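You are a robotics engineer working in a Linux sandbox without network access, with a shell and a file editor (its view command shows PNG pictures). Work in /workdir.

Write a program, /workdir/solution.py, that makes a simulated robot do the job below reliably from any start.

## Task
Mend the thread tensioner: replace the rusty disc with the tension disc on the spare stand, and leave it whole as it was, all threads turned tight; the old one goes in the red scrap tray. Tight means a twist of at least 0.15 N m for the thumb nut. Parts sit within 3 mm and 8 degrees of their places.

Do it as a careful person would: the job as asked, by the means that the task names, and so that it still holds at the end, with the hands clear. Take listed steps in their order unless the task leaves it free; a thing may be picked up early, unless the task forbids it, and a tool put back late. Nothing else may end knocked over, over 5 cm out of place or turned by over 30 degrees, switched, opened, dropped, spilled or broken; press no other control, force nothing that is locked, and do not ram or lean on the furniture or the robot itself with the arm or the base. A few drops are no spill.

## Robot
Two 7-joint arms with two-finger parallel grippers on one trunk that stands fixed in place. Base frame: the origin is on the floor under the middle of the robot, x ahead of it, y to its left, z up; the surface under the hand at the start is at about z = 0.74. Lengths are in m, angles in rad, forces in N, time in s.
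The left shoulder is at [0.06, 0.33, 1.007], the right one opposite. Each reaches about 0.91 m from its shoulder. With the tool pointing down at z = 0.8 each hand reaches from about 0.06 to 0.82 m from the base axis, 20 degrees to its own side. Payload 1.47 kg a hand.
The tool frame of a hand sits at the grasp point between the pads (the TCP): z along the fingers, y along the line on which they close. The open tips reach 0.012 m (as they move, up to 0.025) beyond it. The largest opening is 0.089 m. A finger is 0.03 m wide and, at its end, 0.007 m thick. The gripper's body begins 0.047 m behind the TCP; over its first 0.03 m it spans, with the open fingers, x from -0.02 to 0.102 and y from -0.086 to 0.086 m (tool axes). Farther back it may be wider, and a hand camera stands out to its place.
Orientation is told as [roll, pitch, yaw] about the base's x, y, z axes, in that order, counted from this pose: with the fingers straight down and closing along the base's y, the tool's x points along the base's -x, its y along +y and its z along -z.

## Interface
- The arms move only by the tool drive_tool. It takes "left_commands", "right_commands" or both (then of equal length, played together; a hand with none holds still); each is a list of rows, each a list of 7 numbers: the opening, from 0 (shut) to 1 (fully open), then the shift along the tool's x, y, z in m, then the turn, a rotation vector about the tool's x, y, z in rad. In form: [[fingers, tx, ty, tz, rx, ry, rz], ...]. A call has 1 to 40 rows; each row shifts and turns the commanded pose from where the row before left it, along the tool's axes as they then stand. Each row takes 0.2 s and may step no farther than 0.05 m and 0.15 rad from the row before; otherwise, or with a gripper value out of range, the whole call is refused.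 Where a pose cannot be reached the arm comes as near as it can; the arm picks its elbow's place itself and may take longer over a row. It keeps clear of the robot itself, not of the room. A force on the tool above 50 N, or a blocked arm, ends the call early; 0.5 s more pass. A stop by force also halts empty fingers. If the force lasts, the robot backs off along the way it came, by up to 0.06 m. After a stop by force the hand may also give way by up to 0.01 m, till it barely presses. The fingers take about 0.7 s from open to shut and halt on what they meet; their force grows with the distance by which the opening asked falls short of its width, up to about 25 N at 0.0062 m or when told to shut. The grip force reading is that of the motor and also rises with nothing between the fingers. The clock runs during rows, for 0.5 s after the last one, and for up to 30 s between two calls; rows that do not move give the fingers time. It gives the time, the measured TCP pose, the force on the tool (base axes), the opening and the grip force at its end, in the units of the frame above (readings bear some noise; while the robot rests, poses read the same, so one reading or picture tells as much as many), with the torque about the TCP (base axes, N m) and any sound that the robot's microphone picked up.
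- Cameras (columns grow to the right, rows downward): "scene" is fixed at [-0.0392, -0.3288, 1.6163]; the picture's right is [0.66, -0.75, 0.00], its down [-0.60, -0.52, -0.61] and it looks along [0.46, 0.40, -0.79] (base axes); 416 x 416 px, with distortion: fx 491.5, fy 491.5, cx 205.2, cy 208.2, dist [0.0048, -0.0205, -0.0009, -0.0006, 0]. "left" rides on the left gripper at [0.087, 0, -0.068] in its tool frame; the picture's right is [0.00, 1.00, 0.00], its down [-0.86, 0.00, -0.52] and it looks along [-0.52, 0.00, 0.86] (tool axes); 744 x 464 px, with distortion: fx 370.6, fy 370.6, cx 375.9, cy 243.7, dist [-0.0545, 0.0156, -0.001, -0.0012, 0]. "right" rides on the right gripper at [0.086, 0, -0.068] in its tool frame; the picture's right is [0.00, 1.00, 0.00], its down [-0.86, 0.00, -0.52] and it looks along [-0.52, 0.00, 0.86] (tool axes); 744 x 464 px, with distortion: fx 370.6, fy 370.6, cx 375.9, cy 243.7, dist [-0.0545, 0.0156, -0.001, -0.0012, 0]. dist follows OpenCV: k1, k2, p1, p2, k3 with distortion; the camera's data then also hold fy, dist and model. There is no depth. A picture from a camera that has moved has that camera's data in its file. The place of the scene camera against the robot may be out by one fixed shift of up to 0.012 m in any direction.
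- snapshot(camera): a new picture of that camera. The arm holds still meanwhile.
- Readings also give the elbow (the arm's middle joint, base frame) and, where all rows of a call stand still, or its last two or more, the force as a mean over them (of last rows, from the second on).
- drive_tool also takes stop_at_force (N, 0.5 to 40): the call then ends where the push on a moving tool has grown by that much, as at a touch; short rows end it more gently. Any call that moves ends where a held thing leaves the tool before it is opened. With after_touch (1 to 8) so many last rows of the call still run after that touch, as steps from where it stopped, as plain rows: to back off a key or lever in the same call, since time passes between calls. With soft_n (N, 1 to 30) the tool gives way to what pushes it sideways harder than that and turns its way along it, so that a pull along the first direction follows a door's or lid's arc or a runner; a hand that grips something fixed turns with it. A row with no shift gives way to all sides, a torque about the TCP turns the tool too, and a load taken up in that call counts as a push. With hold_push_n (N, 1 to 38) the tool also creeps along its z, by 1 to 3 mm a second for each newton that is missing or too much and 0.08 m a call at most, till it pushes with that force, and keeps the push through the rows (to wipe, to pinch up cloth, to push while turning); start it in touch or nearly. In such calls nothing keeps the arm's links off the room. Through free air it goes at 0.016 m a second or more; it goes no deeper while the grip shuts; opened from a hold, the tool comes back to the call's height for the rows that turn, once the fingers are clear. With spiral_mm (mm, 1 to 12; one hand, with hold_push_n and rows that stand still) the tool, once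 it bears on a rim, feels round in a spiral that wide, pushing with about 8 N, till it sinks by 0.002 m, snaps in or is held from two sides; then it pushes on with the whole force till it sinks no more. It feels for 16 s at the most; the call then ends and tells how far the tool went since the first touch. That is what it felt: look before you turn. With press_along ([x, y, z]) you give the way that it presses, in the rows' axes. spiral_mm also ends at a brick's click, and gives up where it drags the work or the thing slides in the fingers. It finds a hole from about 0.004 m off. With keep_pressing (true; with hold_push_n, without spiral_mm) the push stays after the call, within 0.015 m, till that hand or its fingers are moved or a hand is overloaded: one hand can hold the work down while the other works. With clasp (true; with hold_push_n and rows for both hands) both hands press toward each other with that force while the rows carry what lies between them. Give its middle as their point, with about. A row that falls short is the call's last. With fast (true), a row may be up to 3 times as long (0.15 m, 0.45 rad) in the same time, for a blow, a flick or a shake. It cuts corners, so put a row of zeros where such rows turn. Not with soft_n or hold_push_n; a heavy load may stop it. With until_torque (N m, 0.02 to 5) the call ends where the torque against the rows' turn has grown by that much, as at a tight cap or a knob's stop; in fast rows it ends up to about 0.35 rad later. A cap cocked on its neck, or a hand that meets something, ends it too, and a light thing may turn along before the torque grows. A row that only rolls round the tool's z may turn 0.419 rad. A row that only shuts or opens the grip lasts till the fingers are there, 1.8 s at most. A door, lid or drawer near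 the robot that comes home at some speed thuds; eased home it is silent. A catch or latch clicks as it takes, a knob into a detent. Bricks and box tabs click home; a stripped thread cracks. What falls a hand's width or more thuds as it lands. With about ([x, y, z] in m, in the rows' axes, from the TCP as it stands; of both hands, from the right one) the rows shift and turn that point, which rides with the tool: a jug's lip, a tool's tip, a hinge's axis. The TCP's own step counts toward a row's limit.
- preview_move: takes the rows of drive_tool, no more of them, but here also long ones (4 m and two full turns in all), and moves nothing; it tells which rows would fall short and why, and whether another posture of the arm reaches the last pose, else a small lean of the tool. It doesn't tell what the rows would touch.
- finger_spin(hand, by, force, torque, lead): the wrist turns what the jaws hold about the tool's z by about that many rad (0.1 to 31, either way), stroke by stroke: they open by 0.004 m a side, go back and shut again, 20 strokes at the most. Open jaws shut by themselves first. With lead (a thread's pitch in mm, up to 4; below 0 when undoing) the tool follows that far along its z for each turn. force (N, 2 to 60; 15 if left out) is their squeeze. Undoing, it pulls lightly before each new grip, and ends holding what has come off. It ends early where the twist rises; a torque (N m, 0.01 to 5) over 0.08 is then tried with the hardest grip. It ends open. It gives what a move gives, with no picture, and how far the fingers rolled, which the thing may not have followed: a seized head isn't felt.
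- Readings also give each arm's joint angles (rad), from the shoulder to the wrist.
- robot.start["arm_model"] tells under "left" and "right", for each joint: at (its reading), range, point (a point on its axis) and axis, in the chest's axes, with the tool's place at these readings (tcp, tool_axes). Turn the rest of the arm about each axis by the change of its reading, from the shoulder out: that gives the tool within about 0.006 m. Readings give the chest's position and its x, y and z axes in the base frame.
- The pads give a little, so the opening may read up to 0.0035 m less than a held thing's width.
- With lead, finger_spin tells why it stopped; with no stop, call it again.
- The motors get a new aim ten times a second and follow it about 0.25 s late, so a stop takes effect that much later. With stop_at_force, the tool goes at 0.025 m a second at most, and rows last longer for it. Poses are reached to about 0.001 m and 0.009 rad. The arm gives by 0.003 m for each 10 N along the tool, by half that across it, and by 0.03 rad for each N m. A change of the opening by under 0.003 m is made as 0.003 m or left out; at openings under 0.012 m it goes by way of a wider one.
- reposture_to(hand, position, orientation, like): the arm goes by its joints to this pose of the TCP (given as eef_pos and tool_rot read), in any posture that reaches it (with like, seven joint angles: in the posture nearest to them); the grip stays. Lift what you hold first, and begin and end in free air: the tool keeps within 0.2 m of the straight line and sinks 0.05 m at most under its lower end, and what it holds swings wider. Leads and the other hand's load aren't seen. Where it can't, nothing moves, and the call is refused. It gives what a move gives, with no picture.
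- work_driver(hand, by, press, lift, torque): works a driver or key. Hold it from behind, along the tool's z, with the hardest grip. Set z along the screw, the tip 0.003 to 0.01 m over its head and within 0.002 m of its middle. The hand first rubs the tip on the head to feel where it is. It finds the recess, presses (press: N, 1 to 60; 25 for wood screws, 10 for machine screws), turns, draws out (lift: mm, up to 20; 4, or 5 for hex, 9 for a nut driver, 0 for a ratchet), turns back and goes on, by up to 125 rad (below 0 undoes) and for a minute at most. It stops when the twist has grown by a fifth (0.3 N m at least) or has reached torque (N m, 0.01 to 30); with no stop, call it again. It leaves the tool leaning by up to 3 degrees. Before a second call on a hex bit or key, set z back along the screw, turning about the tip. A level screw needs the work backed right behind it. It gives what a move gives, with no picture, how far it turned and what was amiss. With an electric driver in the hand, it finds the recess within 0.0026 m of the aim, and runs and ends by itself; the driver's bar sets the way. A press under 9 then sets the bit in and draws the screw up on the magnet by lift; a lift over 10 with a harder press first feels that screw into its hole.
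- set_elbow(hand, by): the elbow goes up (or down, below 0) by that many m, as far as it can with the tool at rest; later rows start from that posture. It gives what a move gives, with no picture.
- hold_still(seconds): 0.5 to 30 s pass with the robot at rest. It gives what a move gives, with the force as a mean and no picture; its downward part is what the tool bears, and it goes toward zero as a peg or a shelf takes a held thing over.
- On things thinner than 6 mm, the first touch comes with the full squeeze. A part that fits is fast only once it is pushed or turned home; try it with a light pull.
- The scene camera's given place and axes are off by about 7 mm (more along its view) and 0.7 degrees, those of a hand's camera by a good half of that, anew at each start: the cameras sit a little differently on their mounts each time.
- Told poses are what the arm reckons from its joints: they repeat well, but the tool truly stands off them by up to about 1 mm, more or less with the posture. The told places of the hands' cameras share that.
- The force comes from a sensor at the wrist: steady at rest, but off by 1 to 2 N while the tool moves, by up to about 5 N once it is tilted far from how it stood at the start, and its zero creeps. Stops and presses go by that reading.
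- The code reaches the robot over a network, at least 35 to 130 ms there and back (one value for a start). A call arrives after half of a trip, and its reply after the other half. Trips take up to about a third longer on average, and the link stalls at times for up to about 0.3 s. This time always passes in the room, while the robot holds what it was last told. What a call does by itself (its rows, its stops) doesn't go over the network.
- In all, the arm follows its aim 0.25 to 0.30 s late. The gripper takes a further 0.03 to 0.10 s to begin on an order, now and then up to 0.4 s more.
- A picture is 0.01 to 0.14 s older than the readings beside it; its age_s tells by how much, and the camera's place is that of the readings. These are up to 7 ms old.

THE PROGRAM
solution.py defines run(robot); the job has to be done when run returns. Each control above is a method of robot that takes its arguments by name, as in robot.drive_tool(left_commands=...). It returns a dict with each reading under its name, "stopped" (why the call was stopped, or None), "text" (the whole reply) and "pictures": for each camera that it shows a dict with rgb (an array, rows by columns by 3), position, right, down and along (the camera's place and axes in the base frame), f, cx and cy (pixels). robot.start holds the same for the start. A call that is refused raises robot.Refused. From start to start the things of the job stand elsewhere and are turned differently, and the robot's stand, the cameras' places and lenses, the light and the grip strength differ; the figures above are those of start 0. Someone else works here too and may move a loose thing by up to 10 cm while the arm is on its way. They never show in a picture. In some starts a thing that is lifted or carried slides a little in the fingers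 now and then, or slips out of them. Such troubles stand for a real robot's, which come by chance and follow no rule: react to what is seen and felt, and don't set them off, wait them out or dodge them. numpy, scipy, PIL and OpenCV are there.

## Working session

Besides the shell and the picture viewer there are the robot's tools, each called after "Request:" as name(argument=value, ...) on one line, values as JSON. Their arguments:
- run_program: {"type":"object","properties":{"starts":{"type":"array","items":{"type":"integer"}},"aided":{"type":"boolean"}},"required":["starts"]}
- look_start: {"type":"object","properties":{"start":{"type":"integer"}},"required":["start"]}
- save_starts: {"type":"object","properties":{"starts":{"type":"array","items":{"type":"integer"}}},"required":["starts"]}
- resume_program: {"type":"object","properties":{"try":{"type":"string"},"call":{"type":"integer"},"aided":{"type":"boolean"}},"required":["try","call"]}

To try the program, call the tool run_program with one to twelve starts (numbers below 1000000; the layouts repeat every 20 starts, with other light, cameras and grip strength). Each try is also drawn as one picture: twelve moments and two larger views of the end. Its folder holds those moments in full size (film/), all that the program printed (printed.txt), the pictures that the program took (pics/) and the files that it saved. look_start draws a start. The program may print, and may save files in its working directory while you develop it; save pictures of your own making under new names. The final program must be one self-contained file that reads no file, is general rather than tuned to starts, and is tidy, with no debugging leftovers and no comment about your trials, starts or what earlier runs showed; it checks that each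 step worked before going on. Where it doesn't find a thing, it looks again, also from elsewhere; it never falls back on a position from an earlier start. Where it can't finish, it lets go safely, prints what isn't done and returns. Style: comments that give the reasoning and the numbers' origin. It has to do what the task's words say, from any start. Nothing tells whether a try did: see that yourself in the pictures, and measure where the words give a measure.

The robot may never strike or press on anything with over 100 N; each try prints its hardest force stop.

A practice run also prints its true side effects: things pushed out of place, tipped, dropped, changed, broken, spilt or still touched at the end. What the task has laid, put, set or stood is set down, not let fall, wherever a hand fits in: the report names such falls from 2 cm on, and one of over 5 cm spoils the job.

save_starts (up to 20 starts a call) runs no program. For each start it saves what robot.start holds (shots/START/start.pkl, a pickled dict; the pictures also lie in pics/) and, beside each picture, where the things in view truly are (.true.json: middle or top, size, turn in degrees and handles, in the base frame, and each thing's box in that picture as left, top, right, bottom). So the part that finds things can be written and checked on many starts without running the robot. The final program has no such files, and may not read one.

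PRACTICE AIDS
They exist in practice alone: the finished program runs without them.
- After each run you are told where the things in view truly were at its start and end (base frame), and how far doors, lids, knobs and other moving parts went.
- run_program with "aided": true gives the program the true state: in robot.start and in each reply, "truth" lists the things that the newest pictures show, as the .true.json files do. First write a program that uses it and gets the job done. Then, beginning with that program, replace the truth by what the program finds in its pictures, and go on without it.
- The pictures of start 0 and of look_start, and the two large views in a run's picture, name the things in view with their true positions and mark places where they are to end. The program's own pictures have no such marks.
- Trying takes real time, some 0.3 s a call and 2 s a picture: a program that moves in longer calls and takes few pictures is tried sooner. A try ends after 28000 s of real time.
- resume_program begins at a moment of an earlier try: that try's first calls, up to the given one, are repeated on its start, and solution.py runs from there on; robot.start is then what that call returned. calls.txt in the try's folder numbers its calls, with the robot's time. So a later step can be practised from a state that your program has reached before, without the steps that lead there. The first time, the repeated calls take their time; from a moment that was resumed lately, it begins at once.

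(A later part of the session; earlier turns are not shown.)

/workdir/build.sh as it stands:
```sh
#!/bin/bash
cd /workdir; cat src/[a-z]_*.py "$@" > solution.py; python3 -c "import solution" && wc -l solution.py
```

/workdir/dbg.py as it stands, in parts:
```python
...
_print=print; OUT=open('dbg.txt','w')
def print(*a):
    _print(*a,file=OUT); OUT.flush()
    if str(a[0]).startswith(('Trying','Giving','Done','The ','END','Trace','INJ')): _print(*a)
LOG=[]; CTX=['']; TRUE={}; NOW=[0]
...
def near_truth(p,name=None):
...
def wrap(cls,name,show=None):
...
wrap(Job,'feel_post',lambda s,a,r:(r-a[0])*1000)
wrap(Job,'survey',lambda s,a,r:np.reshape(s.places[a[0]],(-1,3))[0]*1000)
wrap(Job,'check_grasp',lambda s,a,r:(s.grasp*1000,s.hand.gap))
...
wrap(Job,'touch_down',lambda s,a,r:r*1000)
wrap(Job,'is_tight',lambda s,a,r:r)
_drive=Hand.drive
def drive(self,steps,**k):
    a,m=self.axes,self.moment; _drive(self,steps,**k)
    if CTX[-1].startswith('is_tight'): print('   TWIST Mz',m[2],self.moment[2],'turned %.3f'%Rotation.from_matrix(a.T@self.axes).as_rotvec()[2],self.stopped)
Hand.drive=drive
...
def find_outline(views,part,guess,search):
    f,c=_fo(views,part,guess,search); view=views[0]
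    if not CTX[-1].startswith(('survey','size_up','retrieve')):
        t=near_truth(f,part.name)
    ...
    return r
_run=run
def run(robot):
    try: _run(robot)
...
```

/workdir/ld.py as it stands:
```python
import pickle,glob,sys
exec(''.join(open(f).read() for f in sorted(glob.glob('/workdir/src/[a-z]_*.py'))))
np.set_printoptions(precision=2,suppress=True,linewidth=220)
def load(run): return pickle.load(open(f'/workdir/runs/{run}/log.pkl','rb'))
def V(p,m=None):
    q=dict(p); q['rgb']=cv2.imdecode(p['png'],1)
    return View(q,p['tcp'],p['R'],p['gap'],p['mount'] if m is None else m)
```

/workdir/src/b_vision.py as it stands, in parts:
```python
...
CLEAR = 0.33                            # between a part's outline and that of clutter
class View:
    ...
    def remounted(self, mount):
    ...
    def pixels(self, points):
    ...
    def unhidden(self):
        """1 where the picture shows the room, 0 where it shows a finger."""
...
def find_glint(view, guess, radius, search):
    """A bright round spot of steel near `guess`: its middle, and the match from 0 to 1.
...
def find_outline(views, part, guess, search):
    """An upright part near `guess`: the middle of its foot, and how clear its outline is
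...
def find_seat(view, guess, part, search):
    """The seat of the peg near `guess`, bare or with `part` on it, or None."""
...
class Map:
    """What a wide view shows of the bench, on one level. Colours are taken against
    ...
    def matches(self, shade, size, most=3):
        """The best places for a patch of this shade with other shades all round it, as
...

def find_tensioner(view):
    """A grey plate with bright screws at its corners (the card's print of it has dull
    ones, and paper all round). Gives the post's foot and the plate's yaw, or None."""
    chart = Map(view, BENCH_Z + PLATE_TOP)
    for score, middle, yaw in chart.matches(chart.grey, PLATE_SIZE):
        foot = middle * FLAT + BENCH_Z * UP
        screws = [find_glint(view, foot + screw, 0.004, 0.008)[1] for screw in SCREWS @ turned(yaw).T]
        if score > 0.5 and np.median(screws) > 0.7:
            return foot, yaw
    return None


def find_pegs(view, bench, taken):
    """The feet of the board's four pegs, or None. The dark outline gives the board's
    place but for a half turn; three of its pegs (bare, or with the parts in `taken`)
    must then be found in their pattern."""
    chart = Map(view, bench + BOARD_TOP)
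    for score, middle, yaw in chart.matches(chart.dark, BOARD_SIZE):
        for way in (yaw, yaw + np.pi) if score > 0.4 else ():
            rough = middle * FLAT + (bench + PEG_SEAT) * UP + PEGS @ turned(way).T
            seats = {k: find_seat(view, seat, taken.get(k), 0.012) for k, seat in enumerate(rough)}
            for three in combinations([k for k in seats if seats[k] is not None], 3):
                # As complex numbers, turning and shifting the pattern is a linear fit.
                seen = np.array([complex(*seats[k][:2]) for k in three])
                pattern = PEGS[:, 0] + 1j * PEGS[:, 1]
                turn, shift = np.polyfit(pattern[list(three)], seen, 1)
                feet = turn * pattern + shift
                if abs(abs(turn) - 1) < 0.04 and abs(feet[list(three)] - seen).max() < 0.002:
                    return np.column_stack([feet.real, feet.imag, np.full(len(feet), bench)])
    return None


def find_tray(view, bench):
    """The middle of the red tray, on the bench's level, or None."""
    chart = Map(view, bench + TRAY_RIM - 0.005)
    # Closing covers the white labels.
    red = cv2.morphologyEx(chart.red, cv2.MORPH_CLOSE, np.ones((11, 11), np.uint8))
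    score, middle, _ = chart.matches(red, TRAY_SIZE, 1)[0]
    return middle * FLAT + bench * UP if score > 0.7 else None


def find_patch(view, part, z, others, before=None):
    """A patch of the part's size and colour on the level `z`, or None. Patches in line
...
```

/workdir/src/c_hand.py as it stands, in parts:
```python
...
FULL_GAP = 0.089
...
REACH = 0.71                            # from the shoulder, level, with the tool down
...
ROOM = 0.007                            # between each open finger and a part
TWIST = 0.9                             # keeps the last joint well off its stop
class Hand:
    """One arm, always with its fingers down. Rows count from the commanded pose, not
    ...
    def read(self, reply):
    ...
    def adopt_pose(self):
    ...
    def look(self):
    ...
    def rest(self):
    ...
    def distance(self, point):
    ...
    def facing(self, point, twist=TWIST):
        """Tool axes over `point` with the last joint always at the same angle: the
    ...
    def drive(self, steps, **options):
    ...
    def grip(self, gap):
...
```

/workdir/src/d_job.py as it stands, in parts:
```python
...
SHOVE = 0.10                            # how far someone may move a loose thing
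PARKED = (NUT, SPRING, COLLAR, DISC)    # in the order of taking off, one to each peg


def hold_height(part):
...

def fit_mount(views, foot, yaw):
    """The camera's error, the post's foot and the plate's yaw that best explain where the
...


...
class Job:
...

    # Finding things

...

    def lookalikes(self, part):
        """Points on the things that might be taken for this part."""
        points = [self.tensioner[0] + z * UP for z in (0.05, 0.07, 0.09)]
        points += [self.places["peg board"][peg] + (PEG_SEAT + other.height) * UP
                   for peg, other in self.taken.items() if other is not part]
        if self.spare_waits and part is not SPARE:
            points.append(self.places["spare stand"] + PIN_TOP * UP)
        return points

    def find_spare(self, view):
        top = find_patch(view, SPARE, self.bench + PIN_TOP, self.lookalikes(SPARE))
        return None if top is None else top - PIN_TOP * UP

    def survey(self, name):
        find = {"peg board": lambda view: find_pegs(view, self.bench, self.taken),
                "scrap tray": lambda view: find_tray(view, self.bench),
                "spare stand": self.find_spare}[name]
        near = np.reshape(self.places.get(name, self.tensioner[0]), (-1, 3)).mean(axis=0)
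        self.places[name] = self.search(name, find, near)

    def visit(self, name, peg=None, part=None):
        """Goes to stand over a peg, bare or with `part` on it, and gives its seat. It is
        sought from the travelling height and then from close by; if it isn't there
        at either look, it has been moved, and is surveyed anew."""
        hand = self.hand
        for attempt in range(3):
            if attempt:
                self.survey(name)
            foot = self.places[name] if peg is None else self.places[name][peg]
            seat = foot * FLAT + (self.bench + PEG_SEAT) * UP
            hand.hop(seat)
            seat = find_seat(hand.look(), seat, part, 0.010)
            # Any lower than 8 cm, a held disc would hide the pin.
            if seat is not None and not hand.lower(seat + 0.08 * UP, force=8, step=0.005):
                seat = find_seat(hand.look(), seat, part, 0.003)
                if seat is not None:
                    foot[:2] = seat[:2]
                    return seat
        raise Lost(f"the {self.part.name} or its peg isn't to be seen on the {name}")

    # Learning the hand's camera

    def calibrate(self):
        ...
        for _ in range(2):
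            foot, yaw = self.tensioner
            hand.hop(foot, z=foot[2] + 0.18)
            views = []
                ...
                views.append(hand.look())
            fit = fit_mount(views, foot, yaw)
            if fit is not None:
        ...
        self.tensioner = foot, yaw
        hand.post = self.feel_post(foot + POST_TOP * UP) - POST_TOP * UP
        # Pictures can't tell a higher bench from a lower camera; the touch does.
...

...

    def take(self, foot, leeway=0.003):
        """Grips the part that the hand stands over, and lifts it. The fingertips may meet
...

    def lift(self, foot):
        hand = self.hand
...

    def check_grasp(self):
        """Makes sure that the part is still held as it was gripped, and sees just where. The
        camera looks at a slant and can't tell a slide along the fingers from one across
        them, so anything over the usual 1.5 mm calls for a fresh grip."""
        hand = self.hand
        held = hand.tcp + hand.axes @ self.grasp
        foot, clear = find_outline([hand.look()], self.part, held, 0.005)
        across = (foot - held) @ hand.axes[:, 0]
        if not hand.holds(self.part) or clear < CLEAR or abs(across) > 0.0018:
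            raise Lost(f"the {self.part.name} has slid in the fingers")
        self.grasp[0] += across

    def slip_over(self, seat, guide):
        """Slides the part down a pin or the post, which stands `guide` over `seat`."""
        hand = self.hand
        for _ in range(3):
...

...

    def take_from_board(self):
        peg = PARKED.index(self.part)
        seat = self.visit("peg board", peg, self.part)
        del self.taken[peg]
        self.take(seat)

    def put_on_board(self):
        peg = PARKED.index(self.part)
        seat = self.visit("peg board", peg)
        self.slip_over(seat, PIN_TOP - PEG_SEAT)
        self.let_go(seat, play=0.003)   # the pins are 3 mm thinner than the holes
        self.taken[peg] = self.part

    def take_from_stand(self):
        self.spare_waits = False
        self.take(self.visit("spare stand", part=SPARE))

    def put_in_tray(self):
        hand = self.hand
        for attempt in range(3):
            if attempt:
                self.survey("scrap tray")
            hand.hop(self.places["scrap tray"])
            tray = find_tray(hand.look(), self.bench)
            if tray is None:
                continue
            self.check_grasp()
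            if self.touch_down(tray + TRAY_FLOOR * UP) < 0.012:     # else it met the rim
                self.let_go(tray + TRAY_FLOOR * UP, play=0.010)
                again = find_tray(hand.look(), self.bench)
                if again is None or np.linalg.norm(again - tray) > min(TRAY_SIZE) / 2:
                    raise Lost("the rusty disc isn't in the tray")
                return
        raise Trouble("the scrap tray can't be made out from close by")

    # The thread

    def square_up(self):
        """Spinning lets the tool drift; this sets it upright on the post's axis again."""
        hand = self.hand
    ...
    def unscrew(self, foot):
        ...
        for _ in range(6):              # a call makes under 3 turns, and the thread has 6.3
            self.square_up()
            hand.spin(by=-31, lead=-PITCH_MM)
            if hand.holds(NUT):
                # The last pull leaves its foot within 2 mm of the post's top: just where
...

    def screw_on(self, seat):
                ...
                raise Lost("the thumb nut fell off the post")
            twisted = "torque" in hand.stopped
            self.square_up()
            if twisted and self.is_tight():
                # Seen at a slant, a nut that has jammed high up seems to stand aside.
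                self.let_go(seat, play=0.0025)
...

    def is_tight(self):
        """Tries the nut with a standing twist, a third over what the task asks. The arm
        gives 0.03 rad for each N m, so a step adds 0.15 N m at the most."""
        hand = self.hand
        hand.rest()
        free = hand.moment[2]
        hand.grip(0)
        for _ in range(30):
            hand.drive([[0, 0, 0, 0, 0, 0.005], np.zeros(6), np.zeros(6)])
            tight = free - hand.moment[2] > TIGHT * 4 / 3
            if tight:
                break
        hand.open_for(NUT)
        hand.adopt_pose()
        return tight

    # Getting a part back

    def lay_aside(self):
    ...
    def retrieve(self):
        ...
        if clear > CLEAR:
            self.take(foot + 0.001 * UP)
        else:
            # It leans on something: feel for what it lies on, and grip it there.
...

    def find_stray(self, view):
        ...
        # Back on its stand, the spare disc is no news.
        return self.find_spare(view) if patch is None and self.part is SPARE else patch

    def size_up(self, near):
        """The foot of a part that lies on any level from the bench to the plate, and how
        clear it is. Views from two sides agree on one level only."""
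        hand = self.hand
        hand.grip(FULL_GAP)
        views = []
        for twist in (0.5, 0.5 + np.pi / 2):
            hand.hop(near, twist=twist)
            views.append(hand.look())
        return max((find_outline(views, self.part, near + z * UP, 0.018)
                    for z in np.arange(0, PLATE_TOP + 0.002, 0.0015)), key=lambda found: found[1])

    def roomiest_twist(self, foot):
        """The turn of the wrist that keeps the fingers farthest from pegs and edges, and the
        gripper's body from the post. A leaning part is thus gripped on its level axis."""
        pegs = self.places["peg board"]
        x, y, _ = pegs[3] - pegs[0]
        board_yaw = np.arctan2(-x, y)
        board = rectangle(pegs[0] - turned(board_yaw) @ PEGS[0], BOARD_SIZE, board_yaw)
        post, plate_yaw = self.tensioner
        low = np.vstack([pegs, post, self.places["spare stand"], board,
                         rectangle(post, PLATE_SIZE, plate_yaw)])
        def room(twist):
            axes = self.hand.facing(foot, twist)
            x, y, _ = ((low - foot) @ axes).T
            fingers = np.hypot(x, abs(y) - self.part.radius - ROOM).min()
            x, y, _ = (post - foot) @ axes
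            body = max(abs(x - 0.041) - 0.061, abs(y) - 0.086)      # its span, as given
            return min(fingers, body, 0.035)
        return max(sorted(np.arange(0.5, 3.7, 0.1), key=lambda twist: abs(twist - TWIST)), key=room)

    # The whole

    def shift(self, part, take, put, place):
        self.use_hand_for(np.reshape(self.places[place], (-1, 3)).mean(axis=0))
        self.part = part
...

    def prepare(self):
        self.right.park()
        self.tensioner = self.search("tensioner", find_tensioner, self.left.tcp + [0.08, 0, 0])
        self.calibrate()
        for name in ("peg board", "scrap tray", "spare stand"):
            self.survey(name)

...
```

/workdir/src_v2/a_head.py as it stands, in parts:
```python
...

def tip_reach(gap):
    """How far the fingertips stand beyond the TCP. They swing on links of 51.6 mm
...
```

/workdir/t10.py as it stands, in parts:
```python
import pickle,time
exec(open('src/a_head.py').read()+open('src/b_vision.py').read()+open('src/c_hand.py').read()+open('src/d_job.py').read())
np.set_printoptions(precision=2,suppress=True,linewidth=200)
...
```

```bash
cd /workdir && python3 - <<'E'
def sub(path,old,new):
    s=open(path).read(); assert s.count(old)==1,(path,old,s.count(old)); open(path,'w').write(s.replace(old,new))
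def between(path,a,b,new):
    s=open(path).read(); i=s.index(a); j=s.index(b,i) if b else len(s); open(path,'w').write(s[:i]+new+s[j:])
A,B,C,D='src/a_head.py','src/b_vision.py','src/c_hand.py','src/d_job.py'
sub(A,'''def tip_reach(gap):''','''class Place:
    """Where a thing stands: its middle, on the bench's level, and its yaw."""

    def __init__(self, middle, yaw=0.0):
        self.middle, self.yaw = middle, yaw

    def at(self, points):
        return self.middle + points @ turned(self.yaw).T

    def edge(self, size):
        """Points along the sides of a rectangle about the middle."""
        ring = [point for t in np.linspace(-1, 1, 41) for point in ((t, -1), (t, 1), (-1, t), (1, t))]
        return self.at(np.pad(np.multiply(ring, size) / 2, ((0, 0), (0, 1))))


def tip_reach(gap):''')
between(B,'def find_tensioner(','def find_patch(','''def find_tensioner(view):
    """A grey plate with bright screws at its corners (the card's print of it has dull
    ones, and paper all round), or None. The post stands in its middle."""
    chart = Map(view, BENCH_Z + PLATE_TOP)
    for score, middle, yaw in chart.matches(chart.grey, PLATE_SIZE):
        plate = Place(middle * FLAT + BENCH_Z * UP, yaw)
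        screws = [find_glint(view, screw, 0.004, 0.008)[1] for screw in plate.at(SCREWS)]
        if score > 0.5 and np.median(screws) > 0.7:
            return plate
    return None


def find_board(view, bench, taken):
    """The peg board, or None. Its dark outline gives its place but for a half turn; three
    of its pegs (bare, or with the parts in `taken`) must then be found in their pattern."""
    chart = Map(view, bench + BOARD_TOP)
    for score, middle, yaw in chart.matches(chart.dark, BOARD_SIZE):
        for way in (yaw, yaw + np.pi) if score > 0.4 else ():
            rough = Place(middle * FLAT + bench * UP, way).at(PEGS + PEG_SEAT * UP)
            seats = {k: find_seat(view, seat, taken.get(k), 0.012) for k, seat in enumerate(rough)}
            for three in combinations([k for k in seats if seats[k] is not None], 3):
                # As complex numbers, turning and shifting the pattern is a linear fit.
                seen = np.array([complex(*seats[k][:2]) for k in three])
                pattern = np.array([complex(*PEGS[k, :2]) for k in three])
                turn, shift = np.polyfit(pattern, seen, 1)
                if abs(abs(turn) - 1) < 0.04 and abs(turn * pattern + shift - seen).max() < 0.002:
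                    return Place(np.array([shift.real, shift.imag, bench]), np.angle(turn))
    return None


def find_tray(view, bench):
    """The red tray, or None."""
    chart = Map(view, bench + TRAY_RIM - 0.005)
    # Closing covers the white labels.
    red = cv2.morphologyEx(chart.red, cv2.MORPH_CLOSE, np.ones((11, 11), np.uint8))
    score, middle, yaw = chart.matches(red, TRAY_SIZE, 1)[0]
    return Place(middle * FLAT + bench * UP, yaw) if score > 0.7 else None


''')
between(D,'def fit_mount(','    # Finding things','''def fit_mount(views, plate):
    """The camera's error and the plate's place that best explain where the screws and the
    post's tip appear from several sides; None if too few of them agree."""
    marks = np.vstack([SCREWS, POST_TOP * UP])
    radii = [0.004] * len(SCREWS) + [0.003]
    def placed(x):
        return Place(np.r_[x[6:8], plate.middle[2]], x[8])
    def misses(x):
        moved, points = [view.remounted(x[:6]) for view in views], placed(x).at(marks)
        # The last terms hold the mount to its usual scatter: 0.01 rad and 5 mm weigh as 0.3 px.
        return np.concatenate([moved[v].pixels(points[m]) - at for v, m, at in sightings]
                              + [30 * x[:3], 60 * x[3:6]])
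    x = np.r_[np.zeros(6), plate.middle[:2], plate.yaw]
    for search in (0.016, 0.005, 0.002):
        sightings = []
        for v, view in enumerate(view.remounted(x[:6]) for view in views):
            for m, point in enumerate(placed(x).at(marks)):
                glint, match = find_glint(view, point, radii[m], search)
                if match > 0.8:
                    sightings.append((v, m, view.pixels(glint)))
        x = least_squares(misses, x, loss="soft_l1", f_scale=0.5, x_scale=0.001).x
    agreeing = np.sum(np.linalg.norm(misses(x)[:-6].reshape(-1, 2), axis=1) < 1.5)
    return (x[:6], placed(x)) if agreeing >= 2.5 * len(views) else None


class Job:
    def __init__(self, robot):
        self.left, self.right = Hand(robot, "left"), Hand(robot, "right")
        self.hand = self.left           # the one at work; the other is parked
        self.plate = None               # the tensioner's, which is fixed
        self.places = {}                # where the loose things were last seen
        self.taken = {}                 # the parts on the board, by peg
        self.spare_waits = True
        self.part = None                # the one being moved
        self.grasp = None               # from the TCP to its foot, in the tool's axes

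    @property
    def bench(self):
        return BENCH_Z if self.hand.post is None else self.hand.post[2]

    @property
    def held_foot(self):
        return self.hand.tcp + self.hand.axes @ self.grasp

    def use_hand_for(self, point):
        """Hands over where the other arm serves both this point and the post better. The
        one at work stays at it if it would reach the point even after a shove."""
        def rank(hand):
            return (hand.distance(self.plate.middle) > REACH,
                    max(hand.distance(point) + SHOVE, REACH), hand is not self.hand)
        best = min(self.left, self.right, key=rank)
        if best is not self.hand:
            self.hand.park()
            self.hand = best
        if best.post is None:
            self.calibrate()

''')
between(D,'    def lookalikes(','    # Learning the hand','''    def lookalikes(self, part):
        """Points on the things that might be taken for this part."""
        points = [self.plate.at(z * UP) for z in (0.05, 0.07, 0.09)]
        points += [self.places["peg board"].at(PEGS[peg] + (PEG_SEAT + other.height) * UP)
                   for peg, other in self.taken.items() if other is not part]
        if self.spare_waits and part is not SPARE:
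            points.append(self.places["spare stand"].at(PIN_TOP * UP))
        return points

    def find_spare(self, view):
        top = find_patch(view, SPARE, self.bench + PIN_TOP, self.lookalikes(SPARE))
        return None if top is None else Place(top - PIN_TOP * UP)

    def survey(self, name):
        find = {"peg board": lambda view: find_board(view, self.bench, self.taken),
                "scrap tray": lambda view: find_tray(view, self.bench),
                "spare stand": self.find_spare}[name]
        self.places[name] = self.search(name, find, self.places.get(name, self.plate).middle)

    def visit(self, name, peg, part=None):
        """Goes to stand over a peg, bare or with `part` on it, and gives its seat. It is
        sought from the travelling height and then from close by; if it isn't there
        at either look, it has been moved, and is surveyed anew."""
        hand = self.hand
        for attempt in range(3):
            if attempt:
                self.survey(name)
            place = self.places[name]
            guess = place.at(peg) * FLAT + (self.bench + PEG_SEAT) * UP
            hand.hop(guess)
            seat = find_seat(hand.look(), guess, part, 0.010)
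            # Any lower than 8 cm, a held disc would hide the pin.
            if seat is not None and not hand.lower(seat + 0.08 * UP, force=8, step=0.005):
                seat = find_seat(hand.look(), seat, part, 0.003)
                if seat is not None:
                    place.middle = place.middle + seat - guess
                    return seat
        raise Lost(f"the {self.part.name} or its peg isn't to be seen on the {name}")

''')
sub(D,'''            foot, yaw = self.tensioner
            hand.hop(foot, z''','''            foot = self.plate.middle
            hand.hop(foot, z''')
between(D,'            fit = fit_mount(views','        hand.post = self.feel_post','''            fit = fit_mount(views, self.plate)
            if fit is not None:
                break
            self.plate = self.search("tensioner", find_tensioner, foot)
        else:
            raise Trouble("the tensioner's screws can't be made out")
        mount, self.plate = fit
        foot = self.plate.middle
''')
between(D,'    def take(self','    def lift(self','''    def take(self, foot, bare=None, leeway=0.003):
        """Grips the part that the hand stands over, and lifts it. The fingertips may meet
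        what it lies on by up to `leeway` sooner than expected."""
        hand, part = self.hand, self.part
        hand.open_for(part)
        at = foot + hold_height(part if bare is None else part._replace(bare=bare)) * UP
        hand.move(hand.aim * UP + foot * FLAT)
        if hand.lower(at, force=6, step=0.004):
            if hand.tcp[2] - at[2] > leeway:
                raise Lost(f"something is in the way of the {part.name}")
            # They reach 2 mm farther as they shut.
            at = foot * FLAT + (hand.tcp[2] + 0.0025) * UP
        hand.settle(at)
        hand.grip(0)
        self.lift(foot)

''')
between(D,'    def check_grasp(self','    def slip_over','''    def check_grasp(self):
        """Makes sure that the part is still held as it was gripped, and sees just where.
        A slide shows as an offset over the usual 1.5 mm, or as a size that fits another
        height better. The slanting view can't measure it, so it calls for a fresh grip."""
        hand, view = self.hand, self.hand.look()
        (foot, clear), *elsewhere = (find_outline([view], self.part, self.held_foot + z * UP, 0.007)
                                     for z in (0, -0.004, 0.004))
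        across = (foot - self.held_foot) @ hand.axes[:, 0]
        # In the gripper's shadow a sound outline may be only half as clear as in the open.
        if (not hand.holds(self.part) or abs(across) > 0.0018
                or clear < max(CLEAR / 2, *(0.75 * other for _, other in elsewhere))):
            raise Lost(f"the {self.part.name} has slid in the fingers")
        self.grasp[0] += across

''')
between(D,'    def take_from_board(self','    # The thread','''    def take_from_board(self):
        peg = PARKED.index(self.part)
        seat = self.visit("peg board", PEGS[peg], self.part)
        del self.taken[peg]
        self.take(seat)

    def put_on_board(self):
        peg = PARKED.index(self.part)
        seat = self.visit("peg board", PEGS[peg])
        self.slip_over(seat, PIN_TOP - PEG_SEAT)
        # The board is light and may have come along, and the pins have 1.5 mm of play.
        self.let_go(self.held_foot * FLAT + seat * UP, play=0.004)
        self.taken[peg] = self.part

    def take_from_stand(self):
        self.spare_waits = False
        self.take(self.visit("spare stand", np.zeros(3), SPARE))

    def put_in_tray(self):
        hand = self.hand
        for attempt in range(3):
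            if attempt:
                self.survey("scrap tray")
            hand.hop(self.places["scrap tray"].middle)
            tray = find_tray(hand.look(), self.bench)
            if tray is None:
                continue
            self.check_grasp()
            floor = tray.at(TRAY_FLOOR * UP)
            if self.touch_down(floor) < 0.012:      # else it met the rim
                self.let_go(floor, play=0.010)
                tray = find_tray(hand.look(), self.bench)
                if tray is None or np.linalg.norm(tray.middle - floor) > min(TRAY_SIZE) / 2:
                    raise Lost("the rusty disc isn't in the tray")
                self.places["scrap tray"] = tray
                return
        raise Trouble("the scrap tray can't be made out from close by")

''')
sub(D,'''            twisted = "torque" in hand.stopped
            self.square_up()
            if twisted and self.is_tight():
''','''            self.square_up()
            if self.is_tight():
''')
between(D,'    def is_tight(self','    # Getting a part back','''    def is_tight(self):
        """Tries the nut with a slow twist. The pads chatter on its knurl, so three readings
        have to be a third over what the task asks. A free nut turns with 0.05 N m, and
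        a seated one gains that much in every 0.1 rad."""
        hand = self.hand
        free = hand.moment[2]
        hand.grip(0)
        over = 0
        for _ in range(20):
            hand.drive([[0, 0, 0, 0, 0, 0.006]] * 2)
            over += hand.moment[2] - free > TIGHT * 4 / 3
            if over == 3:
                break
        hand.open_for(NUT)
        hand.adopt_pose()
        return over == 3

''')
sub(D,'''            self.take(foot + 0.001 * UP)
''','''            self.take(foot, bare=max(part.bare, 0.0005))        # keeps the tips off the floor
''')
between(D,'    def size_up(self','    # The whole','''    def size_up(self, near):
        """The foot of a part that stands on one of the known levels, and how clear it is.
        Views from two sides agree on one level only."""
        hand = self.hand
        hand.grip(FULL_GAP)
        views = []
        for twist in (0.5, 0.5 + np.pi / 2):
            hand.hop(near, twist=twist)
            views.append(hand.look())
        return max((find_outline(views, self.part, near + level * UP, 0.022)
                    for level in (0, TRAY_FLOOR, BOARD_TOP, PEG_SEAT, PLATE_TOP)),
                   key=lambda found: found[1])

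    def roomiest_twist(self, foot):
        """The turn of the wrist that keeps the fingers farthest from pegs and edges, and the
        gripper's body from the post. A leaning part is thus gripped on its level axis."""
        board, stand, tray = (self.places[name] for name in LOOSE)
        low = np.vstack([board.at(PEGS), board.edge(BOARD_SIZE), stand.middle, tray.edge(TRAY_SIZE),
                         self.plate.middle, self.plate.edge(PLATE_SIZE)])
        def room(twist):
            axes = self.hand.facing(foot, twist)
            x, y, _ = ((low - foot) @ axes).T
            # At the height of the tray's rim a finger is 0.03 m wide and 0.02 m thick.
            fingers = np.maximum(abs(x) - 0.015, abs(abs(y) - self.part.radius - ROOM - 0.01) - 0.01)
            x, y, _ = (self.plate.middle - foot) @ axes
            body = max(abs(x - 0.041) - 0.061, abs(y) - 0.086)      # its span, as given
            return min(fingers.min(), body, 0.015)
        return max(sorted(np.arange(0.5, 3.7, 0.1), key=lambda twist: abs(twist - TWIST)), key=room)

''')
sub(D,'''one to each peg
''','''one to each peg
LOOSE = ("peg board", "spare stand", "scrap tray")
''')
sub(D,"self.use_hand_for(np.reshape(self.places[place], (-1, 3)).mean(axis=0))","self.use_hand_for(self.places[place].middle)")
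sub(D,'''        self.tensioner = self.search("tensioner", find_tensioner, self.left''','''        self.plate = self.search("tensioner", find_tensioner, self.left''')
sub(D,'''for name in ("peg board", "scrap tray", "spare stand"):''','for name in LOOSE:')
sub(D,'''        return self.find_spare(view) if patch is None and self.part is SPARE else patch
''','''        stand = self.find_spare(view) if patch is None and self.part is SPARE else None
        return stand.middle if stand else patch
''')
sub('dbg.py',"np.reshape(s.places[a[0]],(-1,3))[0]*1000","(s.places[a[0]].middle*1000,round(np.degrees(s.places[a[0]].yaw)))")
sub('dbg.py',"""    if CTX[-1].startswith('is_tight'): print('   TWIST Mz',m[2],self.moment[2],'turned %.3f'%Rotation.from_matrix(a.T@self.axes).as_rotvec()[2],self.stopped)""","""    if CTX[-1].startswith('is_tight'): TW.append(round(self.moment[2]*100))""")
sub('dbg.py',"wrap(Job,'is_tight',lambda s,a,r:r)","TW=[]\nwrap(Job,'is_tight',lambda s,a,r:(r,list(TW),TW.clear()))")
sub('dbg.py',"if not CTX[-1].startswith(('survey','size_up','retrieve')):","if not CTX[-1].startswith(('survey','size_up','retrieve')) and not (CTX[-1].startswith('check') and abs(guess[2]-JOB[0].held_foot[2])>0.001):")
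sub('dbg.py',"_run=run\n","JOB=[None]; _init=Job.__init__\ndef init(self,robot): JOB[0]=self; _init(self,robot)\nJob.__init__=init\n_run=run\n")
E
grep -n "self.tensioner" src/*.py; ./build.sh dbg.py; cp runs/014_start12/film/$(ls runs/014_start12/film | head -1) /dev/null; python3 show.py 014_start12 3,5 full
```

```text
1084 solution.py
```

View /workdir/pics/a.png

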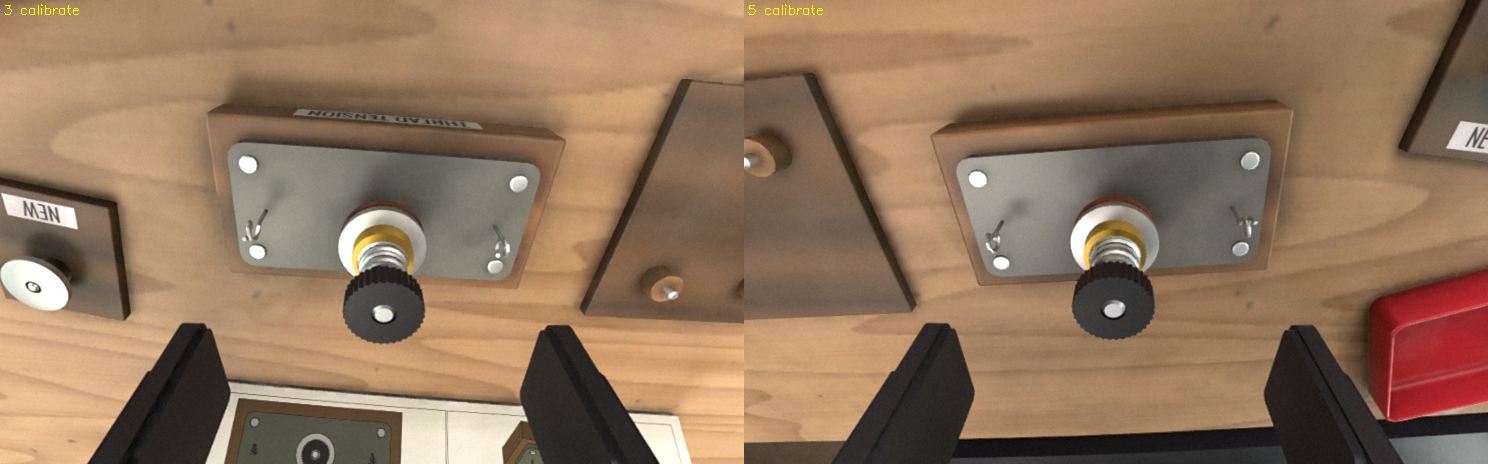

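```bash
cd /workdir && cat > inj.py <<'E'


# ======== drop injection (development only) ========
import random
RNG=[None]; ARMED=[False]; RATE=0.75
_shift=Job.shift
def shift(self,part,*a):
    if RNG[0] is None: RNG[0]=random.Random(int(self.plate.middle[0]*1e7))
    ARMED[0]=RNG[0].random()<RATE; _shift(self,part,*a)
Job.shift=shift
_hop=Hand.hop
def hop(self,over,*a,**k):
    if ARMED[0] and self.laden and np.linalg.norm((over-self.tcp)[:2])>0.1:
        ARMED[0]=False; r=RNG[0]; f=0.5-0.5*np.cos(np.pi*r.uniform(0.05,0.95))
        way=(over-self.aim)*FLAT; L=np.linalg.norm(way); u=way/L; v=0.025*np.sqrt(4*f*(1-f))
        _hop(self,self.aim+u*max(f*L-3*v,0))
        self.opening=0; d=np.r_[(u*v)@self.aim_axes,0,0,0]; g=(self.gap+0.006)/FULL_GAP
        rows=[[0,*d],[0,*d],[g,*d],[g,*d],[g,*d*0]]
        self.read(self.robot.drive_tool(**{self.name+'_commands':[[float(x) for x in row] for row in rows]}))
        self.opening=g; self.adopt_pose(); self.rest()
        self.hop(self.tcp-[0.04,0,0],z=BENCH_Z+0.28); self.look()
        t=near_truth(self.tcp*FLAT+BENCH_Z*UP,JOB[0].part.name)
        print('INJ',JOB[0].part.name,'f=%.2f'%f,None if t is None else (((np.array(t['centre'])-JOB[0].plate.middle)*1000).round().astype(int).tolist(),t['tilt']),'t=%.0f'%NOW[0])
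        raise Lost('test drop')
    _hop(self,over,*a,**k)
Hand.hop=hop
E
python3 - <<'E'
s=open('/workdir/dbg.py').read()
s=s.replace("if str(a[0]).startswith(('Trying','Giving','Done','The ','END','Trace','INJ')): _print(*a)","if str(a[0]).startswith(('Trying','Giving','Done','The ','END','Trace','INJ')) and 'test drop' not in str(a[0]): _print(*[str(x).split('Not done')[0] for x in a])")
open('/workdir/dbg.py','w').write(s)
E
./build.sh dbg.py inj.py
```

```text
1110 solution.py
```

Request:
run_program(starts=[0,5,8,10,16,18], aided=true)

```text
start 0: the program ran to its end; ended at 572 s after 248 calls; force stops 0; side effects: none; picture: runs/017_start0/film.png
truly, at the start (base frame, m): tension disc middle [0.584, -0.088, 0.764], turned -65.0 degrees; tension disc middle [0.48, 0.11, 0.798], turned -90.0 degrees; brass collar middle [0.48, 0.11, 0.805], turned -90.0 degrees; cone spring middle [0.48, 0.11, 0.819], turned -90.0 degrees; thumb nut middle [0.48, 0.11, 0.835], turned -90.0 degrees; rusty disc middle [0.48, 0.11, 0.792], turned -90.0 degrees; red scrap tray top [0.345, -0.193, 0.744], turned -85.0 degrees; scrap tray middle [0.345, -0.193, 0.755], turned -85.0 degrees; spare stand middle [0.575, -0.092, 0.754], turned -65.0 degrees; peg board middle [0.48, 0.36, 0.754], turned -90.0 degrees
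truly, at the end (base frame, m): tension disc middle [0.584, -0.088, 0.764], turned -65.0 degrees; tension disc middle [0.48, 0.11, 0.798], turned -90.0 degrees; brass collar middle [0.48, 0.11, 0.805], turned -90.0 degrees; cone spring middle [0.373, 0.112, 0.749], turned 131.0 degrees; thumb nut middle [0.521, 0.289, 0.768], turned -60.0 degrees; rusty disc middle [0.48, 0.11, 0.792], turned -90.0 degrees; red scrap tray top [0.345, -0.193, 0.744], turned -85.0 degrees; peg board middle [0.48, 0.36, 0.754], turned -90.0 degrees; scrap tray middle [0.345, -0.193, 0.755], turned -85.0 degrees
INJ thumb nut f=0.56 ([-49, 491, 6], 0) t=270
INJ cone spring f=0.21 ([-195, -23, 9], 98) t=343
Trying again: the cone spring has slid in the fingers.
Trying again: the cone spring has slid in the fingers.
Trying again: the cone spring has slid in the fingers.
Trying again: the cone spring has slid in the fingers.
Trying again: the cone spring has slid in the fingers.
Giving up: the cone spring keeps getting away. 
END t=572 pics=55

start 5: the program ran to its end; ended at 668 s after 296 calls; force stops 0; side effects: none; picture: runs/017_start5/film.png
truly, at the start (base frame, m): tension disc middle [0.491, -0.028, 0.764], turned -91.0 degrees; tension disc middle [0.43, 0.16, 0.798], turned -90.0 degrees; brass collar middle [0.43, 0.16, 0.805], turned -90.0 degrees; cone spring middle [0.43, 0.16, 0.819], turned -90.0 degrees; thumb nut middle [0.43, 0.16, 0.835], turned -90.0 degrees; rusty disc middle [0.43, 0.16, 0.792], turned -90.0 degrees; red scrap tray top [0.365, -0.176, 0.744], turned -86.0 degrees; spare stand middle [0.481, -0.027, 0.754], turned -91.0 degrees; scrap tray middle [0.365, -0.176, 0.755], turned -86.0 degrees; peg board middle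 [0.43, 0.41, 0.754], turned -90.0 degrees
truly, at the end (base frame, m): tension disc middle [0.491, -0.028, 0.764], turned -91.0 degrees; tension disc middle [0.43, 0.16, 0.798], turned -90.0 degrees; brass collar middle [0.43, 0.16, 0.805], turned -89.0 degrees; cone spring middle [0.322, 0.159, 0.749], turned -144.0 degrees; thumb nut middle [0.47, 0.339, 0.767], turned 107.0 degrees; rusty disc middle [0.43, 0.16, 0.792], turned -90.0 degrees; red scrap tray top [0.365, -0.176, 0.744], turned -86.0 degrees; peg board middle [0.43, 0.41, 0.754], turned -90.0 degrees; scrap tray middle [0.365, -0.176, 0.755], turned -86.0 degrees
INJ thumb nut f=0.89 ([44, 138, 12], 45) t=281
Trying again: the thumb nut isn't between the fingers.
Trying again: the thumb nut isn't between the fingers.
INJ cone spring f=0.97 ([22, 113, 9], 98) t=435
Trying again: the cone spring has slid in the fingers.
Trying again: the cone spring has slid in the fingers.
Trying again: the cone spring has slid in the fingers.
Trying again: the cone spring has slid in the fingers.
Trying again: the cone spring has slid in the fingers.
Giving up: the cone spring keeps getting away. 
END t=668 pics=60

start 8: the program ran to its end; ended at 494 s after 217 calls; force stops 0; side effects: none; picture: runs/017_start8/film.png
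truly, at the start (base frame, m): tension disc middle [0.543, -0.139, 0.764], turned -98.0 degrees; tension disc middle [0.43, 0.06, 0.798], turned -90.0 degrees; brass collar middle [0.43, 0.06, 0.805], turned -90.0 degrees; cone spring middle [0.43, 0.06, 0.819], turned -90.0 degrees; thumb nut middle [0.43, 0.06, 0.835], turned -90.0 degrees; rusty disc middle [0.43, 0.06, 0.792], turned -90.0 degrees; red scrap tray top [0.359, -0.185, 0.744], turned -91.0 degrees; scrap tray middle [0.359, -0.185, 0.755], turned -91.0 degrees; spare stand middle [0.533, -0.138, 0.754], turned -98.0 degrees; peg board middle [0.43, 0.31, 0.754], turned -90.0 degrees; leaflet middle [0.742, 0.153, 0.873], turned -81.0 degrees
truly, at the end (base frame, m): tension disc middle [0.43, 0.06, 0.798], turned -90.0 degrees; brass collar middle [0.43, 0.06, 0.805], turned -90.0 degrees; cone spring middle [0.449, 0.217, 0.759], turned -141.0 degrees; thumb nut middle [0.472, 0.239, 0.767], turned 57.0 degrees; rusty disc middle [0.43, 0.06, 0.792], turned -90.0 degrees; peg board middle [0.43, 0.31, 0.754], turned -90.0 degrees; scrap tray middle [0.359, -0.185, 0.755], turned -91.0 degrees
INJ thumb nut f=0.98 ([41, 125, 6], 0) t=268
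INJ cone spring f=0.67 ([18, 157, 19], 180) t=338
Trying again: something is in the way of the cone spring.
Trying again: something is in the way of the cone spring.
Trying again: something is in the way of the cone spring.
Trying again: the cone spring isn't between the fingers.
Trying again: something is in the way of the cone spring.
Giving up: the cone spring keeps getting away. 
END t=494 pics=53

start 10: the program ran to its end; ended at 432 s after 169 calls; force stops 0; side effects: none; picture: runs/017_start10/film.png
truly, at the start (base frame, m): tension disc middle [0.635, -0.174, 0.764], turned -103.0 degrees; tension disc middle [0.53, 0.06, 0.798], turned -90.0 degrees; brass collar middle [0.53, 0.06, 0.805], turned -90.0 degrees; cone spring middle [0.53, 0.06, 0.819], turned -90.0 degrees; thumb nut middle [0.53, 0.06, 0.835], turned -90.0 degrees; rusty disc middle [0.53, 0.06, 0.792], turned -90.0 degrees; red scrap tray top [0.417, -0.211, 0.744], turned -94.0 degrees; peg board middle [0.53, 0.31, 0.754], turned -90.0 degrees; scrap tray middle [0.417, -0.211, 0.755], turned -94.0 degrees; leaflet middle [0.761, 0.156, 0.873], turned -97.0 degrees; spare stand middle [0.625, -0.172, 0.754], turned -103.0 degrees
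truly, at the end (base frame, m): tension disc middle [0.635, -0.174, 0.764], turned -103.0 degrees; tension disc middle [0.53, 0.06, 0.798], turned -90.0 degrees; brass collar middle [0.53, 0.06, 0.805], turned -90.0 degrees; cone spring middle [0.53, 0.06, 0.819], turned -90.0 degrees; thumb nut middle [0.646, 0.091, 0.746], turned 68.0 degrees; rusty disc middle [0.53, 0.06, 0.792], turned -90.0 degrees; red scrap tray top [0.417, -0.211, 0.744], turned -94.0 degrees; peg board middle [0.53, 0.31, 0.754], turned -90.0 degrees; scrap tray middle [0.417, -0.211, 0.755], turned -94.0 degrees
INJ thumb nut f=0.75 ([111, 33, 14], 90) t=267
Trying again: the thumb nut isn't between the fingers.
Trying again: something is in the way of the thumb nut.
Trying again: something is in the way of the thumb nut.
Trying again: something is in the way of the thumb nut.
Trying again: something is in the way of the thumb nut.
Giving up: the thumb nut keeps getting away. 
END t=432 pics=42

start 16: the program ran to its end; ended at 531 s after 246 calls; force stops 0; side effects: none; picture: runs/017_start16/film.png
truly, at the start (base frame, m): tension disc middle [0.623, -0.082, 0.764], turned -114.0 degrees; tension disc middle [0.53, 0.06, 0.798], turned -90.0 degrees; brass collar middle [0.53, 0.06, 0.805], turned -90.0 degrees; cone spring middle [0.53, 0.06, 0.819], turned -90.0 degrees; thumb nut middle [0.53, 0.06, 0.835], turned -90.0 degrees; rusty disc middle [0.53, 0.06, 0.792], turned -90.0 degrees; red scrap tray top [0.402, -0.099, 0.744], turned -64.0 degrees; scrap tray middle [0.402, -0.099, 0.755], turned -64.0 degrees; spare stand middle [0.613, -0.078, 0.754], turned -114.0 degrees; peg board middle [0.53, 0.31, 0.754], turned -90.0 degrees
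truly, at the end (base frame, m): tension disc middle [0.623, -0.082, 0.764], turned -114.0 degrees; tension disc middle [0.53, 0.06, 0.798], turned -90.0 degrees; brass collar middle [0.53, 0.06, 0.805], turned -90.0 degrees; cone spring middle [0.5, 0.329, 0.758], turned 178.0 degrees; thumb nut middle [0.57, 0.239, 0.767], turned -122.0 degrees; rusty disc middle [0.53, 0.06, 0.792], turned -90.0 degrees; peg board middle [0.53, 0.311, 0.754], turned -90.0 degrees
INJ thumb nut f=0.03 ([74, 104, 6], 0) t=276
INJ cone spring f=0.94 ([-39, 268, 18], 98) t=350
Trying again: the cone spring isn't between the fingers.
Trying again: the cone spring isn't between the fingers.
Trying again: the cone spring isn't between the fingers.
Trying again: the cone spring isn't between the fingers.
Trying again: the cone spring isn't between the fingers.
Giving up: the cone spring keeps getting away. 
END t=531 pics=53

start 18: the program ran to its end; ended at 543 s after 250 calls; force stops 0; side effects: none; picture: runs/017_start18/film.png
truly, at the start (base frame, m): tension disc middle [0.59, -0.144, 0.764], turned -93.0 degrees; tension disc middle [0.53, 0.06, 0.798], turned -90.0 degrees; brass collar middle [0.53, 0.06, 0.805], turned -90.0 degrees; cone spring middle [0.53, 0.06, 0.819], turned -90.0 degrees; thumb nut middle [0.53, 0.06, 0.835], turned -90.0 degrees; rusty disc middle [0.53, 0.06, 0.792], turned -90.0 degrees; red scrap tray top [0.426, -0.181, 0.744], turned -54.0 degrees; peg board middle [0.53, 0.31, 0.754], turned -90.0 degrees; scrap tray middle [0.426, -0.181, 0.755], turned -54.0 degrees; spare stand middle [0.58, -0.143, 0.754], turned -93.0 degrees; leaflet middle [0.802, 0.052, 0.873], turned -100.0 degrees
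truly, at the end (base frame, m): tension disc middle [0.59, -0.144, 0.764], turned -93.0 degrees; tension disc middle [0.53, 0.06, 0.798], turned -90.0 degrees; brass collar middle [0.53, 0.06, 0.805], turned -90.0 degrees; cone spring middle [0.422, 0.061, 0.749], turned -33.0 degrees; thumb nut middle [0.571, 0.239, 0.768], turned 116.0 degrees; rusty disc middle [0.53, 0.06, 0.792], turned -90.0 degrees; red scrap tray top [0.426, -0.181, 0.744], turned -54.0 degrees; peg board middle [0.53, 0.31, 0.754], turned -90.0 degrees
Trying again: the thumb nut has slid in the fingers.
INJ cone spring f=0.09 ([-109, 4, 9], 98) t=366
Trying again: the cone spring isn't between the fingers.
Trying again: the cone spring isn't between the fingers.
Trying again: the cone spring isn't between the fingers.
Trying again: the cone spring isn't between the fingers.
Trying again: the cone spring isn't between the fingers.
Giving up: the cone spring keeps getting away. 
END t=543 pics=53
```

```bash
cd /workdir && grep -h "size_up" runs/017_*/dbg.txt | sed "s/.*size_up //; s/(array.*np.float64//; s/{'name.*'centre'//; s/'size.*'yaw'//; s/'foot.*//" | uniq | head -40; python3 - <<'E'
from ld import *
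ims=[]
for run in ('017_start0','017_start5','017_start8','017_start10','017_start16','017_start18'):
    L=load(run); last=None
    for i,p in enumerate(L):
        if p['tag'].startswith('size_up') and L[i-1]['tag'].startswith('size_up'):
            t=[t for t in p['truth'] if t['name'] in p['tag']]
            if not t or t[0]['tilt']<5 or (last is not None and np.linalg.norm(np.subtract(t[0]['centre'],last))<0.02): continue
            last=t[0]['centre']
            for q in (L[i-1],p):
                v=V(q); c=v.pixels(np.array(last)).astype(int); im=np.pad(v.picture['rgb'],((60,60),(60,60),(0,0)))[c[1]:c[1]+120,c[0]:c[0]+120,::-1]
                im=np.clip(cv2.resize(im,None,fx=1.6,fy=1.6,interpolation=cv2.INTER_CUBIC)*1.3,0,255).astype(np.uint8); cv2.putText(im,f'{run[9:]}#{i} {t[0]["tilt"]}',(2,12),0,0.45,(0,255,255)); ims.append(im)
while len(ims)%6: ims.append(ims[0]*0)
cv2.imwrite('pics/a.png',np.vstack([np.hstack(ims[i:i+6]) for i in range(0,len(ims),6)]))
L=load('017_start16')
for i in range(0,50,4):
    v=V(L[i]); tone=np.log(cv2.GaussianBlur(v.picture["rgb"].astype(np.float32),(0,0),0.8)+4)
    print(i,L[i]['tag'][:12],np.median(v.chart(np.array([0.36,0.12,0.74]),0.03,0.003,tone).reshape(-1,3),axis=0),np.median(tone[v.unhidden()>0],axis=0))
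E
```

```text
thumb nut  (0.7), : [0.431, 0.6, 0.746], : -20.0, 'tilt': 0, 
cone spring  (0.22), : [0.285, 0.086, 0.749], : 124.0, 'tilt': 98, 
cone spring  (0.24), : [0.379, 0.114, 0.749], : 131.0, 'tilt': 98, 
cone spring  (0.24), : [0.369, 0.111, 0.749], : 131.0, 'tilt': 98, 
cone spring  (0.2), : [0.37, 0.111, 0.749], : 131.0, 'tilt': 98, 
cone spring  (0.24), : [0.374, 0.112, 0.749], : 131.0, 'tilt': 98, 
thumb nut  (0.21), : [0.641, 0.093, 0.754], : 55.0, 'tilt': 90, 
thumb nut  (0.57), : [0.646, 0.091, 0.746], : 68.0, 'tilt': 180, 
thumb nut  (0.49), : [0.646, 0.091, 0.746], : 68.0, 'tilt': 180, 
thumb nut  (0.56), : [0.646, 0.091, 0.746], : 68.0, 'tilt': 180, 
thumb nut  (0.55), : [0.646, 0.091, 0.746], : 68.0, 'tilt': 180, 
thumb nut  (0.71), : [0.605, 0.163, 0.746], : -88.0, 'tilt': 0, 
cone spring  (0.18), : [0.492, 0.327, 0.758], : 21.0, 'tilt': 98, 
cone spring  (0.22), : [0.491, 0.325, 0.758], : 17.0, 'tilt': 98, 
cone spring  (0.3), : [0.498, 0.329, 0.758], : 177.0, 'tilt': 98, 
cone spring  (0.23), : [0.501, 0.327, 0.758], : 179.0, 'tilt': 98, 
cone spring  (0.3), : [0.5, 0.327, 0.758], : 179.0, 'tilt': 98, 
thumb nut  (0.67), : [0.42, 0.059, 0.746], : 89.0, 'tilt': 0, 
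cone spring  (0.22), : [0.421, 0.063, 0.749], : -34.0, 'tilt': 98, 
cone spring  (0.28), : [0.422, 0.063, 0.749], : -34.0, 'tilt': 98, 
cone spring  (0.27), : [0.422, 0.062, 0.749], : -33.0, 'tilt': 98, 
cone spring  (0.23), : [0.422, 0.061, 0.749], : -33.0, 'tilt': 98, 
cone spring  (0.23), : [0.422, 0.06, 0.749], : -33.0, 'tilt': 98, 
thumb nut  (0.36), : [0.474, 0.298, 0.752], : 122.0, 'tilt': 45, 
thumb nut  (0.69), : [0.479, 0.264, 0.746], : 103.0, 'tilt': 0, 
thumb nut  (0.69), : [0.554, 0.266, 0.746], : 99.0, 'tilt': 0, 
cone spring  (0.22), : [0.452, 0.273, 0.749], : -85.0, 'tilt': 98, 
cone spring  (0.24), : [0.32, 0.161, 0.749], : -144.0, 'tilt': 98, 
cone spring  (0.24), : [0.32, 0.16, 0.749], : -143.0, 'tilt': 98, 
cone spring  (0.25), : [0.322, 0.161, 0.749], : -143.0, 'tilt': 98, 
cone spring  (0.28), : [0.323, 0.161, 0.749], : -143.0, 'tilt': 98, 
thumb nut  (0.66), : [0.471, 0.185, 0.746], : 108.0, 'tilt': 0, 
cone spring  (0.42), : [0.448, 0.217, 0.759], : -141.0, 'tilt': 180, 
cone spring  (0.43), : [0.448, 0.217, 0.759], : -141.0, 'tilt': 180, 
cone spring  (0.4), : [0.448, 0.217, 0.759], : -141.0, 'tilt': 180, 
cone spring  (0.38), : [0.448, 0.217, 0.759], : -141.0, 'tilt': 180, 
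cone spring  (0.43), : [0.448, 0.217, 0.759], : -141.0, 'tilt': 180, 
0  [4.75 4.53 4.22] [4.71 4.47 4.17]
4 calibrate  [4.62 4.4  4.09] [4.48 4.26 3.99]
8 calibrate  [4.76 4.53 4.23] [4.68 4.46 4.17]
12 calibrate  [4.76 4.54 4.25] [4.58 4.37 4.09]
16 survey peg b [4.75 4.53 4.22] [4.66 4.44 4.15]
20 check_grasp  [0. 0. 0.] [4.62 4.4  4.14]
24 size_up thum [0. 0. 0.] [4.6  4.38 4.11]
28 visit peg bo [0. 0. 0.] [4.53 4.32 4.03]
32 visit peg bo [0. 0. 0.] [4.78 4.54 4.23]
36 size_up cone [0. 0. 0.] [4.77 4.54 4.25]
40 size_up cone [0. 0. 0.] [4.81 4.58 4.28]
44 size_up cone [0. 0. 0.] [4.74 4.51 4.21]
48 size_up cone [0. 0. 0.] [4.67 4.44 4.14]
```

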